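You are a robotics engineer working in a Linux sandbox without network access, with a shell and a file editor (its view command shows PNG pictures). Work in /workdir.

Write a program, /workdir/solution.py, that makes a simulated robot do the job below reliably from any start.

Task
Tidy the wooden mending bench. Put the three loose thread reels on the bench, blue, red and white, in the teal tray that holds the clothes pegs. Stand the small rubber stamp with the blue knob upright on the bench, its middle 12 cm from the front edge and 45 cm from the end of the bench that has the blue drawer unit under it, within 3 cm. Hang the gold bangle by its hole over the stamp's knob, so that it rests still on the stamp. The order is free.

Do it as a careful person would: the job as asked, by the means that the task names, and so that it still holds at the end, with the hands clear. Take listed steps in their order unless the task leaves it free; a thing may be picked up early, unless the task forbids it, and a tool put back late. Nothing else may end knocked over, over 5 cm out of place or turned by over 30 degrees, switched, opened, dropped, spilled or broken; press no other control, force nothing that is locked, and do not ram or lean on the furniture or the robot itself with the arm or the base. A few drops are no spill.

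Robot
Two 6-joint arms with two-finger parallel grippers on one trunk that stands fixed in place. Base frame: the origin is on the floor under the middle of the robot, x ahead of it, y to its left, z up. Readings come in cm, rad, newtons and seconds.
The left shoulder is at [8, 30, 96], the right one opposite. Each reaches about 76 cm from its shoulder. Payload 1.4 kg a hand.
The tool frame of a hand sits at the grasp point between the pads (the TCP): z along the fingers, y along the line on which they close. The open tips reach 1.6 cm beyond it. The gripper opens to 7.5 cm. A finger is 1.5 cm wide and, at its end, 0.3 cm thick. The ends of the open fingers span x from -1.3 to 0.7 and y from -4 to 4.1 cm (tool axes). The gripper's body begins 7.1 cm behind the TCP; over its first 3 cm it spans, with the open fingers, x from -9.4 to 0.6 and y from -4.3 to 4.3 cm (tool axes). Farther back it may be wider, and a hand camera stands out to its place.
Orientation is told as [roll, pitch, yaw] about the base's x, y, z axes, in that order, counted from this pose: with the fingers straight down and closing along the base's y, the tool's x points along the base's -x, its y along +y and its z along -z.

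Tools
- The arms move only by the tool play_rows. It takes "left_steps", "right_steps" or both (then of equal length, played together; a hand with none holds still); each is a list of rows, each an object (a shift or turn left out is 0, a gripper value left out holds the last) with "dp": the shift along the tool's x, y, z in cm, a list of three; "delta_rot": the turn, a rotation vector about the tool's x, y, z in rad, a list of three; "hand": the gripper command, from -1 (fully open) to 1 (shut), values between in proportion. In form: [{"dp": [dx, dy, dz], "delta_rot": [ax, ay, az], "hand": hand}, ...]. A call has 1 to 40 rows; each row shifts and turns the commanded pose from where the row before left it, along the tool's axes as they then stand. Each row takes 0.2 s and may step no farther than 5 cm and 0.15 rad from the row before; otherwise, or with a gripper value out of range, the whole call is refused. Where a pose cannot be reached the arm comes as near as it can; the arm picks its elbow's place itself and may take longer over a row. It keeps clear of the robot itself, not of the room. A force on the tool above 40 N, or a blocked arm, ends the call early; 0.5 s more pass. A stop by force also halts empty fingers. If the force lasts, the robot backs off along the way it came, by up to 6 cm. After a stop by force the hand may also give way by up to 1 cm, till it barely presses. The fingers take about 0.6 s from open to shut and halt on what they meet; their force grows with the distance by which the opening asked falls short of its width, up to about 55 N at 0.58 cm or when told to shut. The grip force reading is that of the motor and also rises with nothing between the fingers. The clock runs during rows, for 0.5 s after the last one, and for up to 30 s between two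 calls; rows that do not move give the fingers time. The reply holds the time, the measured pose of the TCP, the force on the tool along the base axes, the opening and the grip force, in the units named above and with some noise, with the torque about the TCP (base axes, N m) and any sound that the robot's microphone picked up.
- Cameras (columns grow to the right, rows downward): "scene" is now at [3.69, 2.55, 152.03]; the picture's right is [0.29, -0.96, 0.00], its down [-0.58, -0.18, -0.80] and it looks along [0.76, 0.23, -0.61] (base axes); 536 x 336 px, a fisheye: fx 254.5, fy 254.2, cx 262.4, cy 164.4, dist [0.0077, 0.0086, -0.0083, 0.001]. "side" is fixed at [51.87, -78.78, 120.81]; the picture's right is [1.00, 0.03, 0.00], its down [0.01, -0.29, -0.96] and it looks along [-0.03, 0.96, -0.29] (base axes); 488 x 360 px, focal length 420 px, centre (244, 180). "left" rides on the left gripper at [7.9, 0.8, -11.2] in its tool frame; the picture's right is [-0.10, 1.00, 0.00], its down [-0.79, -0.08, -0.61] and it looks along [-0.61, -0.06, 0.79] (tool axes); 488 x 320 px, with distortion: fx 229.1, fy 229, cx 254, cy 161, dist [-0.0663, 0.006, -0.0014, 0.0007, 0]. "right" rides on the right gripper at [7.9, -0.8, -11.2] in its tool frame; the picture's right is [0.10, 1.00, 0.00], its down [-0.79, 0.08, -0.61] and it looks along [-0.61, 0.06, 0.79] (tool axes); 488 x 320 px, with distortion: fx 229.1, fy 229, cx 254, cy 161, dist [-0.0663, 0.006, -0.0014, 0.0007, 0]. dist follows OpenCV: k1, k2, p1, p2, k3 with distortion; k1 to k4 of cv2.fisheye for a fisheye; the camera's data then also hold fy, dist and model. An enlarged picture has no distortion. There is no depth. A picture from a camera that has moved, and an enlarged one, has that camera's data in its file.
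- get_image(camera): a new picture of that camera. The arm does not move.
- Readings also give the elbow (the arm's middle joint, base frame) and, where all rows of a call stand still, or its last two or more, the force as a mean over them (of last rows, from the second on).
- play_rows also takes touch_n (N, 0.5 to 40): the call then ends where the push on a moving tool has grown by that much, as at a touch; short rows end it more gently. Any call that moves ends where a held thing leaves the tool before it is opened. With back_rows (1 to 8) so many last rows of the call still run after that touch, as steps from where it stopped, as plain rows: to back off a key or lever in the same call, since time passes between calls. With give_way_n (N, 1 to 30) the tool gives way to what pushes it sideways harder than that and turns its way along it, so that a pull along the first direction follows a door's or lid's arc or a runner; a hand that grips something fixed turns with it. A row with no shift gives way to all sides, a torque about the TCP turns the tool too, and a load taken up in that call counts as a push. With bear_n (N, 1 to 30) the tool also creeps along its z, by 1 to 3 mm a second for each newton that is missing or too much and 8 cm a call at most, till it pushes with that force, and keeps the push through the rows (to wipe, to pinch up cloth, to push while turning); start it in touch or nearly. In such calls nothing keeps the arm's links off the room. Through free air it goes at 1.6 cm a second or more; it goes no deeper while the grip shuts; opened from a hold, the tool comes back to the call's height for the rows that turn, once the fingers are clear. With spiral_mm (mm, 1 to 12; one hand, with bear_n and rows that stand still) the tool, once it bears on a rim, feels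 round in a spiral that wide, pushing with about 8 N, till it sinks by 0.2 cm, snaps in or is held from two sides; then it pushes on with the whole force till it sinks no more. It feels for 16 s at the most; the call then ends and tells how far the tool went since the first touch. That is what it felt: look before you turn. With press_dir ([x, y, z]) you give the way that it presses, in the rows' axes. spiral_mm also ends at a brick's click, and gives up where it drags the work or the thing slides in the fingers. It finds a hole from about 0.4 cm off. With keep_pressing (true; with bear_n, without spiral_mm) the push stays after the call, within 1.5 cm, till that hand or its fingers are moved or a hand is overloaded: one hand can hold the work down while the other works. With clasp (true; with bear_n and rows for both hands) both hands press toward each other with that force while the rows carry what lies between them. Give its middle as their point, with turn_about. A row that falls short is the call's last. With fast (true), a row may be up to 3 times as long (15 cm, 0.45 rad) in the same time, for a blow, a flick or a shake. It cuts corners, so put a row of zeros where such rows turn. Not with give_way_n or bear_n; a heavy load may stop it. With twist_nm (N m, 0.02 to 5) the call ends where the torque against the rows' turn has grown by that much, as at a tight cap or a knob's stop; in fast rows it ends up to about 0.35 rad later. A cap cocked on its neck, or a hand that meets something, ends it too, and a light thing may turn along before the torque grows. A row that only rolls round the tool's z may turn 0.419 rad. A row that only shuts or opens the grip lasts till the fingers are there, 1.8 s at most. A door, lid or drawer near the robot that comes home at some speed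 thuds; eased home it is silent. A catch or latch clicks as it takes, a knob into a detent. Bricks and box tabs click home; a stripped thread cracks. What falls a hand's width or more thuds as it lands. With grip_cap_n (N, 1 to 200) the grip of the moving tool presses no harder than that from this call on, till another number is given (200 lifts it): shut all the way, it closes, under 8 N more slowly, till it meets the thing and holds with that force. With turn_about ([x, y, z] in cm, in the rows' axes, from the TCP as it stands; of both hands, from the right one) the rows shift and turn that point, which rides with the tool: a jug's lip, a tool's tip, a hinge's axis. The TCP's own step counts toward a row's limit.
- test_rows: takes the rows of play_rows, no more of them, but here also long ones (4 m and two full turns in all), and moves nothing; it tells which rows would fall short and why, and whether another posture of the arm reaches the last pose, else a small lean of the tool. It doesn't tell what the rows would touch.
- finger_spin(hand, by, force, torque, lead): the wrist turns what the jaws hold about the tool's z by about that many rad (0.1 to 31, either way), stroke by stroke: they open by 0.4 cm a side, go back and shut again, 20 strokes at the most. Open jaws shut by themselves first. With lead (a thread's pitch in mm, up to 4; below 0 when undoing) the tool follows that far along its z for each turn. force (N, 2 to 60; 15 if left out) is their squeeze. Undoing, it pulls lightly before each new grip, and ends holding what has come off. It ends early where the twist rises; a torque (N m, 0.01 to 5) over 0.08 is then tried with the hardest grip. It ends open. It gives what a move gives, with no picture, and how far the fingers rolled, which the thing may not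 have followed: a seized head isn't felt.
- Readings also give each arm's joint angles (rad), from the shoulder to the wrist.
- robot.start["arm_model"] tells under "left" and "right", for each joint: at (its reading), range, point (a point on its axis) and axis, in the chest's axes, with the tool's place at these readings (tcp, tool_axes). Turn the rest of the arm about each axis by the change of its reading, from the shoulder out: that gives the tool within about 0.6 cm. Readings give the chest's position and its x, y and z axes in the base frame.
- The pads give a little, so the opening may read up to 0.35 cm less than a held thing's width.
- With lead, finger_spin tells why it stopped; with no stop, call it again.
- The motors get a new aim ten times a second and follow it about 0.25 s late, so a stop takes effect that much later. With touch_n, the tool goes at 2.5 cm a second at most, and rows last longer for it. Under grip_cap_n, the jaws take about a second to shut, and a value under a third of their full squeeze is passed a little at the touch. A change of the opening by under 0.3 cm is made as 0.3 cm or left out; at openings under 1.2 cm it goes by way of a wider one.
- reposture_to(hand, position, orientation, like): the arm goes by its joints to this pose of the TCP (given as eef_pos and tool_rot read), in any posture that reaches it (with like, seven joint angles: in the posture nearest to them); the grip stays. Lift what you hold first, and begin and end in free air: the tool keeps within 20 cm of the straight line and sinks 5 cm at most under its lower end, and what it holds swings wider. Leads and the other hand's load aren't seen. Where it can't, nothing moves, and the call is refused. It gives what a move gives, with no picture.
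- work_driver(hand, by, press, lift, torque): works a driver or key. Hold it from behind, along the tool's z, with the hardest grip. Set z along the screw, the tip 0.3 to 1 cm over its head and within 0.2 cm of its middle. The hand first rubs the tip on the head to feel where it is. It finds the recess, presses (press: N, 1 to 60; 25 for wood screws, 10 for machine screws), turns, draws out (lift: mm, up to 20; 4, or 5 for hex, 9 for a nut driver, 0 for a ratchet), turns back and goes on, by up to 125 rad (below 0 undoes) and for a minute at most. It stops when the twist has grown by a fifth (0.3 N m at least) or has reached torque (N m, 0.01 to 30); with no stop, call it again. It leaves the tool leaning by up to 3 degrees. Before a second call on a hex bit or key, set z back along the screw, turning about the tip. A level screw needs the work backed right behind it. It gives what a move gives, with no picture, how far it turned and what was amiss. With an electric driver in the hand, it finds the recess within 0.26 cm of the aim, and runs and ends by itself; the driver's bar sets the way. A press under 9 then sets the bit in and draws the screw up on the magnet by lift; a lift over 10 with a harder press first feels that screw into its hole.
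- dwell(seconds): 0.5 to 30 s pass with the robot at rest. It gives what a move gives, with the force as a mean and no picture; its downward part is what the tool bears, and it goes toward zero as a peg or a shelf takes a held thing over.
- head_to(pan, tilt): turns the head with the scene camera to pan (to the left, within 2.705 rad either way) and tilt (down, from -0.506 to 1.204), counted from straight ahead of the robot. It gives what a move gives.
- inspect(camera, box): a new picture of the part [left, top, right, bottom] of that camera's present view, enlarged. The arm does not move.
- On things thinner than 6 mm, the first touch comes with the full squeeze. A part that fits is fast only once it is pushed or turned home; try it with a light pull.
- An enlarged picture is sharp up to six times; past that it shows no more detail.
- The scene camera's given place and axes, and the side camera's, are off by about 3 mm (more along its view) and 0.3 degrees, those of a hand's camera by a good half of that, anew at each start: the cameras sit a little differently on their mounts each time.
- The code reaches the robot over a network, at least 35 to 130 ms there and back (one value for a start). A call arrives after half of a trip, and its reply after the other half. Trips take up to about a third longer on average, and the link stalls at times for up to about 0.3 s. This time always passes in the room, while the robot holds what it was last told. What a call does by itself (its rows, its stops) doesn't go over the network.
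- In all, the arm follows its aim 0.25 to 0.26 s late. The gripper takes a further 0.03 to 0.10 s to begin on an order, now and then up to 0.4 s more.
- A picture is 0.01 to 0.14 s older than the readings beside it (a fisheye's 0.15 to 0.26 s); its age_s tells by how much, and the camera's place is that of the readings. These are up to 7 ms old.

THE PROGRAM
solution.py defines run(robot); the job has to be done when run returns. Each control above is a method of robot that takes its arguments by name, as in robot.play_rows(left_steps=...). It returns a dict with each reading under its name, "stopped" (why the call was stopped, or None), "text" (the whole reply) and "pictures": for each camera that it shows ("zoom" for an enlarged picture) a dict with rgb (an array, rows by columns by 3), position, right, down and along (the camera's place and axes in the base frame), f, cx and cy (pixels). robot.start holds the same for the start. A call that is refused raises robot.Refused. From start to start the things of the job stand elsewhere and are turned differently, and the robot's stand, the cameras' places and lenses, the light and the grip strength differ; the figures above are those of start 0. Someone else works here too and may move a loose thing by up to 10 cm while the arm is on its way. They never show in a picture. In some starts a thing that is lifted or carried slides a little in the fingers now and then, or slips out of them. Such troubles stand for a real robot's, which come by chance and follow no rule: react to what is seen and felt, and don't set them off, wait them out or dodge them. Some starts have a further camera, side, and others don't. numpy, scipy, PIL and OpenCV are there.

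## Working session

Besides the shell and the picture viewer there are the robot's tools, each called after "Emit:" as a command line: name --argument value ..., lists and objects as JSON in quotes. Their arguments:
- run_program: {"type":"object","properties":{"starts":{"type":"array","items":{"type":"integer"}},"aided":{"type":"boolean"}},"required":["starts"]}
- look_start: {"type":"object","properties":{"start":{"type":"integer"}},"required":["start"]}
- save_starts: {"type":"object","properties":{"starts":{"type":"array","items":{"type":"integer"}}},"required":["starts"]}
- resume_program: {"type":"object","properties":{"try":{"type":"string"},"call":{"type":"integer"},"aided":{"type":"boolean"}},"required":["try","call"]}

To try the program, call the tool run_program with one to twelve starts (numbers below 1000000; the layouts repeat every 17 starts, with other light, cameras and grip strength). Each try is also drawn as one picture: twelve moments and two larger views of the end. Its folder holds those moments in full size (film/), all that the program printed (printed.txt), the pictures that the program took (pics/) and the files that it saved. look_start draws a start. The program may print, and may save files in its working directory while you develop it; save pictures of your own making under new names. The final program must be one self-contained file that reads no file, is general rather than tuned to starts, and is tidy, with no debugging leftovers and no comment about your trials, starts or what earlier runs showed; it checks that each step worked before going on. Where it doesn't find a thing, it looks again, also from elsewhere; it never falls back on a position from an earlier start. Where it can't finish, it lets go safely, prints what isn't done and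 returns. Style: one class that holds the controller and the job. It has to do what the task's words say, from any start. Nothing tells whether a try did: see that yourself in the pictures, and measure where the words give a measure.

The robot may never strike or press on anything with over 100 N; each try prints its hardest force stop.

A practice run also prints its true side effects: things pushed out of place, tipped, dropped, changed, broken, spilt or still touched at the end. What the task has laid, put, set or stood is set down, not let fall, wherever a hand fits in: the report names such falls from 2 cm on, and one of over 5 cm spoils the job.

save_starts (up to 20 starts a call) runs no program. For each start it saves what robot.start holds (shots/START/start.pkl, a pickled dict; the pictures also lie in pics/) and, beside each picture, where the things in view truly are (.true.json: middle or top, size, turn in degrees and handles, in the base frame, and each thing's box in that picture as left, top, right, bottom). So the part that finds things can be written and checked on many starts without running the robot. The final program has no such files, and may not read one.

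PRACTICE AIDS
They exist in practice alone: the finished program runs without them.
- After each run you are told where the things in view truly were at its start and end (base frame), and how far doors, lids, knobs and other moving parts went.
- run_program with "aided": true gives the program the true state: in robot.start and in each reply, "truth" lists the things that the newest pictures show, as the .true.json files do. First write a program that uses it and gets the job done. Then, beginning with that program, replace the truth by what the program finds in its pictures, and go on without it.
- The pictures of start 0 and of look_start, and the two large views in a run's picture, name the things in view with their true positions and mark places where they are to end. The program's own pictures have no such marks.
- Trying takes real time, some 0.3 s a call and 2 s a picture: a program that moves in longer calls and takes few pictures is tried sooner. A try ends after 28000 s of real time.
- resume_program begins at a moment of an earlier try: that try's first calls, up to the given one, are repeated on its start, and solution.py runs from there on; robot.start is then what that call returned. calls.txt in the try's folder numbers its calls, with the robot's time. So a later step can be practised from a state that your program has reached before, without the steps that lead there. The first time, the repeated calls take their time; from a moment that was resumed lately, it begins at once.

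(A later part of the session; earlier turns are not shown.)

Emit:
run_program --starts '[850013,340014,68015]'

```text
start 850013: the program ran to its end; ended at 216 s after 161 calls; force stops 0; side effects: none; picture: runs/024_start850013/film.png
truly, at the start (base frame, cm): thread reel middle [43.8, -9.4, 88.0], turned -12.0 degrees; teal peg tray top [50.0, -27.0, 86.4], turned -90.0 degrees; thread reel middle [40.2, 8.5, 88.0], turned -101.0 degrees; thread reel middle [53.3, -7.3, 88.0], turned 49.0 degrees; self-inking stamp middle [59.1, 2.6, 89.8], turned -173.0 degrees; mending bench top [58.0, -33.0, 86.0], turned -180.0 degrees; bangle middle [62.2, 12.5, 86.5], turned -29.0 degrees; denim pocket middle [51.7, 26.7, 86.1], its own corners [[59.1, 34.0, 86.1], [45.4, 34.4, 86.1], [44.6, 19.7, 86.1], [58.4, 19.3, 86.1]], 100% lying open; peg jaw middle [46.1, -31.8, 86.9], turned to -0.0 degrees (shut 0.0, open 20.0); clothes peg middle [47.1, -31.5, 86.9], turned -90.0 degrees; peg jaw middle [46.1, -22.8, 86.9], turned to -0.0 degrees (shut 0.0, open 20.0); clothes peg middle [47.1, -22.5, 86.9], turned -90.0 degrees; peg jaw middle [49.6, -31.8, 86.9], turned to -0.0 degrees (shut 0.0, open 20.0); peg tray middle [50.0, -27.0, 88.0], turned -90.0 degrees; clothes peg middle [50.6, -31.5, 86.9], turned -90.0 degrees; peg jaw middle [49.6, -22.8, 86.9], turned to -0.0 degrees (shut 0.0, open 20.0)
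truly, at the end (base frame, cm): thread reel middle [46.6, -29.7, 89.4], turned -39.0 degrees; teal peg tray top [50.0, -27.0, 86.4], turned -90.0 degrees; thread reel middle [53.5, -29.2, 89.4], turned -153.0 degrees; thread reel middle [53.2, -20.6, 89.4], turned 56.0 degrees; self-inking stamp middle [50.3, -0.6, 89.8], turned -168.0 degrees; mending bench top [58.0, -33.0, 86.0], turned -180.0 degrees; bangle middle [50.4, -0.8, 88.9], turned -58.0 degrees; peg jaw middle [46.1, -31.8, 86.9], turned to -0.0 degrees (shut 0.0, open 20.0); soap end middle [49.0, -43.0, 86.5], turned -150.0 degrees; soap end middle [49.0, -49.0, 86.5], turned -90.0 degrees; clothes peg middle [47.1, -31.5, 86.9], turned -90.0 degrees; peg jaw middle [49.6, -31.8, 86.9], turned to -0.0 degrees (shut 0.0, open 20.0); clothes peg middle [50.6, -31.5, 86.9], turned -90.0 degrees; peg jaw middle [46.1, -22.8, 86.9], turned to -0.0 degrees (shut 0.0, open 20.0); peg tray middle [50.0, -27.0, 88.0], turned -90.0 degrees; soap end middle [55.0, -43.0, 86.5], turned -180.0 degrees
truly, parts that move: peg jaw turns from 0 (shut) to 20 (open) degrees: -0 at the start, -0 to -0 on the way, -0 at the end; peg jaw turns from 0 (shut) to 20 (open) degrees: -0 at the start, -0 to -0 on the way, -0 at the end; peg jaw turns from 0 (shut) to 20 (open) degrees: -0 at the start, -0 to -0 on the way, -0 at the end; peg jaw turns from 0 (shut) to 20 (open) degrees: -0 at the start, -0 to -0 on the way, -0 at the end; peg jaw turns from 0 (shut) to 20 (open) degrees: -0 at the start, -0 to -0 on the way, -0 at the end; peg jaw turns from 0 (shut) to 20 (open) degrees: -0 at the start, -0 to -0 on the way, -0 at the end; sewing machine crank turns from 0 (shut) to 360 (open) degrees: -0 at the start, -0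 to -0 on the way, -0 at the end; presser foot slides from 0 (shut) to 27 (open) mm: 0 at the start, 0 to 0 on the way, 0 at the end
The blue reel is in the tray.
The red reel is in the tray.
The white reel is in the tray.
The stamp is standing in its place.
The bangle is resting on the stamp.

start 340014: the program ran to its end; ended at 209 s after 158 calls; force stops 0; side effects: none; picture: runs/024_start340014/film.png
truly, at the start (base frame, cm): thread reel middle [52.1, -2.2, 88.0], turned 152.0 degrees; teal peg tray top [50.0, -22.0, 86.4], turned -90.0 degrees; thread reel middle [44.3, 3.2, 88.0], turned -112.0 degrees; thread reel middle [60.8, -4.6, 88.0], turned 15.0 degrees; self-inking stamp middle [58.6, 6.4, 89.8], turned 76.0 degrees; mending bench top [58.0, -28.0, 86.0], turned -180.0 degrees; bangle middle [63.2, 17.7, 86.5], turned 30.0 degrees; denim pocket middle [51.7, 31.7, 86.1], its own corners [[59.1, 39.0, 86.1], [45.4, 39.4, 86.1], [44.6, 24.7, 86.1], [58.4, 24.3, 86.1]], 100% lying open; peg jaw middle [46.1, -26.8, 86.9], turned to -0.0 degrees (shut 0.0, open 20.0); clothes peg middle [47.1, -26.5, 86.9], turned -90.0 degrees; peg jaw middle [49.6, -26.8, 86.9], turned to -0.0 degrees (shut 0.0, open 20.0); soap end middle [49.0, -38.0, 86.5], turned -150.0 degrees; clothes peg middle [50.6, -26.5, 86.9], turned -90.0 degrees; clothes peg middle [47.1, -17.5, 86.9], turned -90.0 degrees; peg tray middle [50.0, -22.0, 88.0], turned -90.0 degrees; peg jaw middle [49.6, -17.8, 86.9], turned to -0.0 degrees (shut 0.0, open 20.0)
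truly, at the end (base frame, cm): thread reel middle [46.9, -24.2, 89.4], turned 129.0 degrees; teal peg tray top [50.0, -22.0, 86.4], turned -90.0 degrees; thread reel middle [53.6, -24.5, 89.4], turned -153.0 degrees; thread reel middle [53.8, -15.8, 89.4], turned 18.0 degrees; self-inking stamp middle [50.0, 4.7, 89.8], turned 58.0 degrees; mending bench top [58.0, -28.0, 86.0], turned -180.0 degrees; bangle middle [50.0, 4.8, 88.9], turned 7.0 degrees; soap end middle [49.0, -44.0, 86.5], turned -90.0 degrees; soap end middle [49.0, -38.0, 86.5], turned -150.0 degrees; peg jaw middle [46.1, -26.8, 86.9], turned to -0.0 degrees (shut 0.0, open 20.0); clothes peg middle [47.1, -26.5, 86.9], turned -90.0 degrees; denim pocket middle [51.7, 31.7, 86.1], its own corners [[59.1, 39.0, 86.1], [45.4, 39.4, 86.1], [44.6, 24.7, 86.1], [58.4, 24.3, 86.1]], 100% lying open; soap end middle [55.0, -44.0, 86.5], turned -120.0 degrees; peg jaw middle [49.6, -26.8, 86.9], turned to -0.0 degrees (shut 0.0, open 20.0); soap end middle [55.0, -38.0, 86.5], turned -180.0 degrees; clothes peg middle [50.6, -26.5, 86.9], turned -90.0 degrees
truly, parts that move: peg jaw turns from 0 (shut) to 20 (open) degrees: -0 at the start, -0 to -0 on the way, -0 at the end; peg jaw turns from 0 (shut) to 20 (open) degrees: -0 at the start, -0 to -0 on the way, -0 at the end; peg jaw turns from 0 (shut) to 20 (open) degrees: -0 at the start, -0 to -0 on the way, -0 at the end; peg jaw turns from 0 (shut) to 20 (open) degrees: -0 at the start, -0 to -0 on the way, -0 at the end; peg jaw turns from 0 (shut) to 20 (open) degrees: -0 at the start, -0 to -0 on the way, -0 at the end; peg jaw turns from 0 (shut) to 20 (open) degrees: -0 at the start, -0 to -0 on the way, -0 at the end; sewing machine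 crank turns from 0 (shut) to 360 (open) degrees: -0 at the start, -0 to -0 on the way, -0 at the end; presser foot slides from 0 (shut) to 27 (open) mm: 0 at the start, 0 to 0 on the way, 0 at the end
The blue reel is in the tray.
The red reel is in the tray.
The white reel is in the tray.
The stamp is standing in its place.
The bangle is resting on the stamp.

start 68015: the program ran to its end; ended at 220 s after 160 calls; force stops 0; side effects: none; picture: runs/024_start68015/film.png
truly, at the start (base frame, cm): thread reel middle [40.3, -0.4, 88.0], turned 170.0 degrees; teal peg tray top [50.0, -22.0, 86.4], turned -90.0 degrees; thread reel middle [42.5, 7.1, 88.0], turned -16.0 degrees; thread reel middle [50.2, -5.5, 88.0], turned -156.0 degrees; self-inking stamp middle [61.9, -6.7, 89.8], turned 77.0 degrees; mending bench top [58.0, -28.0, 86.0], turned -180.0 degrees; bangle middle [60.7, 14.5, 86.5], turned 28.0 degrees; denim pocket middle [51.7, 31.7, 86.1], its own corners [[59.1, 39.0, 86.1], [45.4, 39.4, 86.1], [44.6, 24.7, 86.1], [58.4, 24.3, 86.1]], 100% lying open; peg jaw middle [46.1, -26.8, 86.9], turned to -0.0 degrees (shut 0.0, open 20.0); clothes peg middle [47.1, -26.5, 86.9], turned -90.0 degrees; peg jaw middle [49.6, -26.8, 86.9], turned to -0.0 degrees (shut 0.0, open 20.0); peg jaw middle [46.1, -17.8, 86.9], turned to -0.0 degrees (shut 0.0, open 20.0); soap end middle [49.0, -38.0, 86.5], turned -150.0 degrees; clothes peg middle [50.6, -26.5, 86.9], turned -90.0 degrees; clothes peg middle [47.1, -17.5, 86.9], turned -90.0 degrees; peg tray middle [50.0, -22.0, 88.0], turned -90.0 degrees
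truly, at the end (base frame, cm): thread reel middle [53.6, -24.5, 89.4], turned 130.0 degrees; teal peg tray top [50.0, -22.0, 86.4], turned -90.0 degrees; thread reel middle [53.4, -16.1, 89.4], turned -46.0 degrees; thread reel middle [46.2, -24.4, 89.4], turned -179.0 degrees; self-inking stamp middle [50.4, 4.4, 89.8], turned 47.0 degrees; mending bench top [58.0, -28.0, 86.0], turned -180.0 degrees; bangle middle [50.4, 4.4, 88.9], turned 8.0 degrees; soap end middle [49.0, -44.0, 86.5], turned -90.0 degrees; soap end middle [49.0, -38.0, 86.5], turned -150.0 degrees; peg jaw middle [46.1, -26.8, 86.9], turned to -0.0 degrees (shut 0.0, open 20.0); clothes peg middle [47.1, -26.5, 86.9], turned -90.0 degrees; denim pocket middle [51.7, 31.7, 86.1], its own corners [[59.1, 39.0, 86.1], [45.4, 39.4, 86.1], [44.6, 24.7, 86.1], [58.4, 24.3, 86.1]], 100% lying open; soap end middle [55.0, -44.0, 86.5], turned -120.0 degrees; peg jaw middle [49.6, -26.8, 86.9], turned to -0.0 degrees (shut 0.0, open 20.0); soap end middle [55.0, -38.0, 86.5], turned -180.0 degrees; clothes peg middle [50.6, -26.5, 86.9], turned -90.0 degrees
truly, parts that move: peg jaw turns from 0 (shut) to 20 (open) degrees: -0 at the start, -0 to -0 on the way, -0 at the end; peg jaw turns from 0 (shut) to 20 (open) degrees: -0 at the start, -0 to -0 on the way, -0 at the end; peg jaw turns from 0 (shut) to 20 (open) degrees: -0 at the start, -0 to -0 on the way, -0 at the end; peg jaw turns from 0 (shut) to 20 (open) degrees: -0 at the start, -0 to -0 on the way, -0 at the end; peg jaw turns from 0 (shut) to 20 (open) degrees: -0 at the start, -0 to -0 on the way, -0 at the end; peg jaw turns from 0 (shut) to 20 (open) degrees: -0 at the start, -0 to -0 on the way, -0 at the end; sewing machine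 crank turns from 0 (shut) to 360 (open) degrees: -0 at the start, -0 to -0 on the way, -0 at the end; presser foot slides from 0 (shut) to 27 (open) mm: 0 at the start, 0 to 0 on the way, 0 at the end
The blue reel is in the tray.
The red reel is in the tray.
The white reel is in the tray.
The stamp is standing in its place.
The bangle is resting on the stamp.
```

View /workdir/runs/024_start850013/film.png

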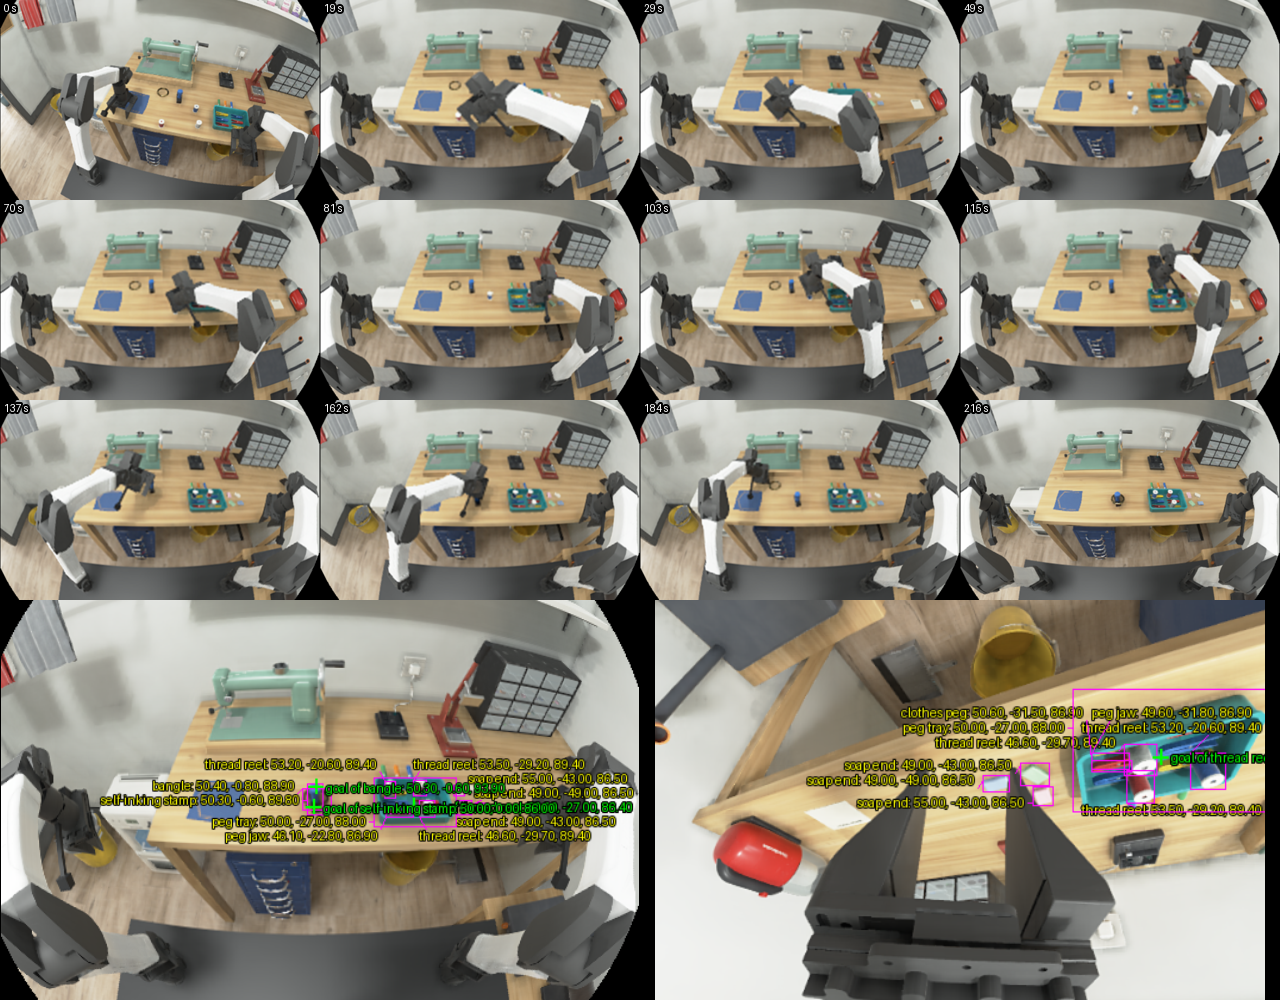

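```bash
cd /workdir && ls runs/024_start850013/film; for d in runs/022_* runs/024_*; do echo "== $d"; cmp $d/solution.py solution.py; cat $d/printed.txt | cut -c1-160; done
```

```text
00_0s.png
01_19s.png
02_29s.png
03_49s.png
04_70s.png
05_81s.png
06_103s.png
07_115s.png
08_137s.png
09_162s.png
10_184s.png
11_216s.png
== runs/022_start170005
The blue reel is in the tray.
The red reel was left in the tray, but the last look did not show it.
The white reel is in the tray.
The stamp is standing in its place.
The bangle is resting on the stamp.
== runs/022_start1704
The blue reel is in the tray.
The red reel is in the tray.
The white reel is in the tray.
The stamp is standing in its place.
The bangle is resting on the stamp.
== runs/022_start255008
The blue reel is in the tray.
The red reel is in the tray.
The white reel is in the tray.
The stamp is standing in its place.
The bangle is resting on the stamp.
== runs/022_start340001
The blue reel is in the tray.
The red reel is in the tray.
The white reel is in the tray.
The stamp is standing in its place.
The bangle is resting on the stamp.
== runs/022_start3410
The blue reel is in the tray.
The red reel is in the tray.
The white reel is in the tray.
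The stamp is standing in its place.
The bangle is resting on the stamp.
== runs/022_start425007
The blue reel is in the tray.
The red reel is in the tray.
The white reel is in the tray.
The stamp is standing in its place.
The bangle is resting on the stamp.
== runs/022_start510000
The blue reel is in the tray.
The red reel is in the tray.
The white reel is in the tray.
The stamp is standing in its place.
The bangle is resting on the stamp.
== runs/022_start680012
The blue reel was left in the tray, but the last look did not show it.
The red reel is in the tray.
The white reel is in the tray.
The stamp is standing in its place.
The bangle is resting on the stamp.
== runs/022_start68002
Setback: the white reel is not where it was.
The blue reel is in the tray.
The red reel is in the tray.
The white reel is in the tray.
The stamp is standing in its place.
The bangle is resting on the stamp.
== runs/022_start850003
The blue reel is in the tray.
The red reel is in the tray.
The white reel is in the tray.
The stamp is standing in its place.
The bangle is resting on the stamp.
== runs/022_start8506
Setback: no way to set the blue reel down.
The blue reel is in the tray.
The red reel was left in the tray, but the last look did not show it.
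The white reel is in the tray.
The stamp is standing in its place.
The bangle is resting on the stamp.
== runs/022_start935009
Setback: the blue reel is not where it was.
Setback: the blue reel is not where it was.
The blue reel is in the tray.
The red reel is in the tray.
The white reel is in the tray.
The stamp is standing in its place.
The bangle is resting on the stamp.
== runs/024_start340014
The blue reel is in the tray.
The red reel is in the tray.
The white reel is in the tray.
The stamp is standing in its place.
The bangle is resting on the stamp.
== runs/024_start68015
The blue reel is in the tray.
The red reel is in the tray.
The white reel is in the tray.
The stamp is standing in its place.
The bangle is resting on the stamp.
== runs/024_start850013
The blue reel is in the tray.
The red reel is in the tray.
The white reel is in the tray.
The stamp is standing in its place.
The bangle is resting on the stamp.
```

```bash
cd /workdir && cat > final_ends.py <<'EOF'
import glob, cv2, numpy as np
ds = sorted(glob.glob('runs/022_*')) + sorted(glob.glob('runs/024_*'))
out = []
for d in ds:
    f = sorted(glob.glob(d + '/film/*.png'))[-1]
    im = cv2.imread(f); h, w = im.shape[:2]
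    c = im[int(h*.33):int(h*.68), int(w*.36):int(w*.78)]
    c = cv2.resize(c, (520, 272), interpolation=cv2.INTER_CUBIC)
    cv2.putText(c, d.split('start')[-1], (4, 18), 0, .6, (0, 0, 0), 2)
    out.append(c)
cv2.imwrite('v/final_ends.png', np.vstack([np.hstack(out[i:i+3]) for i in range(0, 15, 3)]))
EOF
python3 final_ends.py
```

```text
(no output)
```

View /workdir/v/final_ends.png

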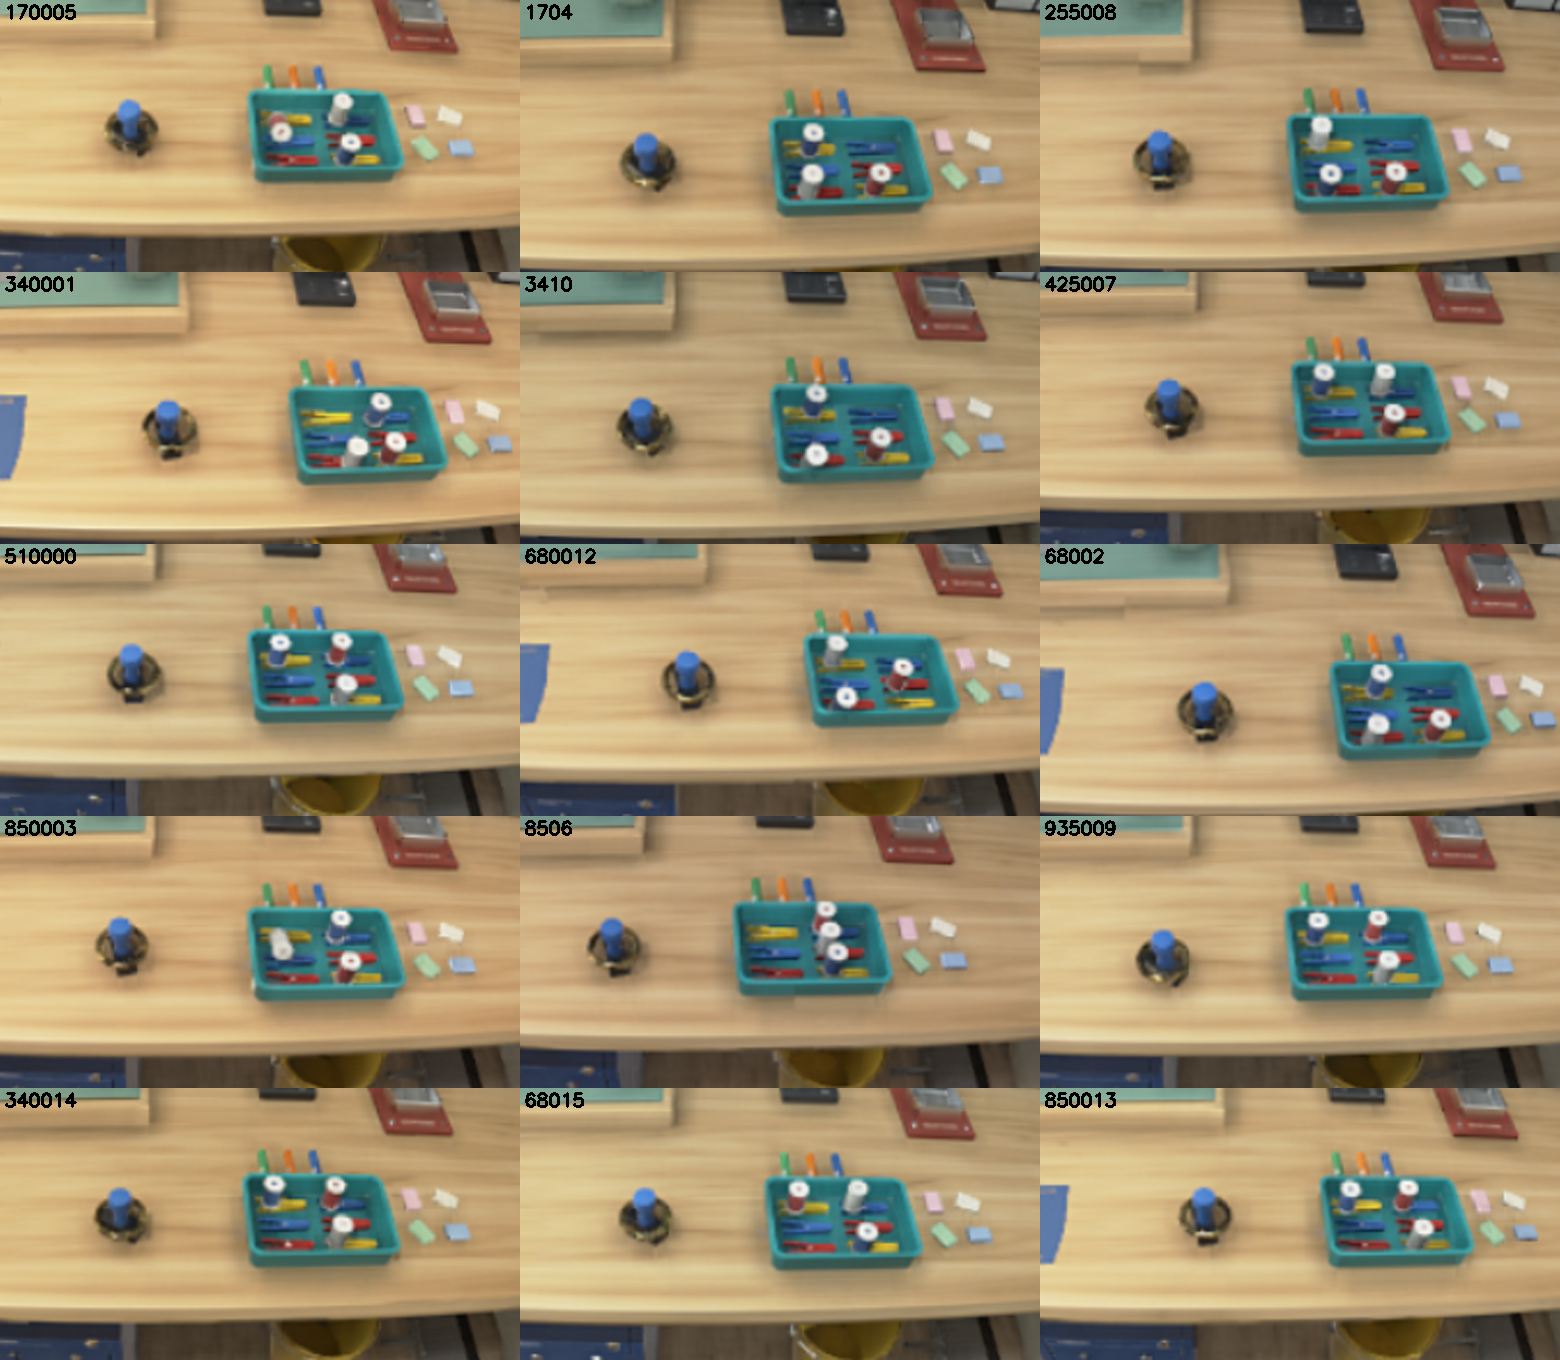

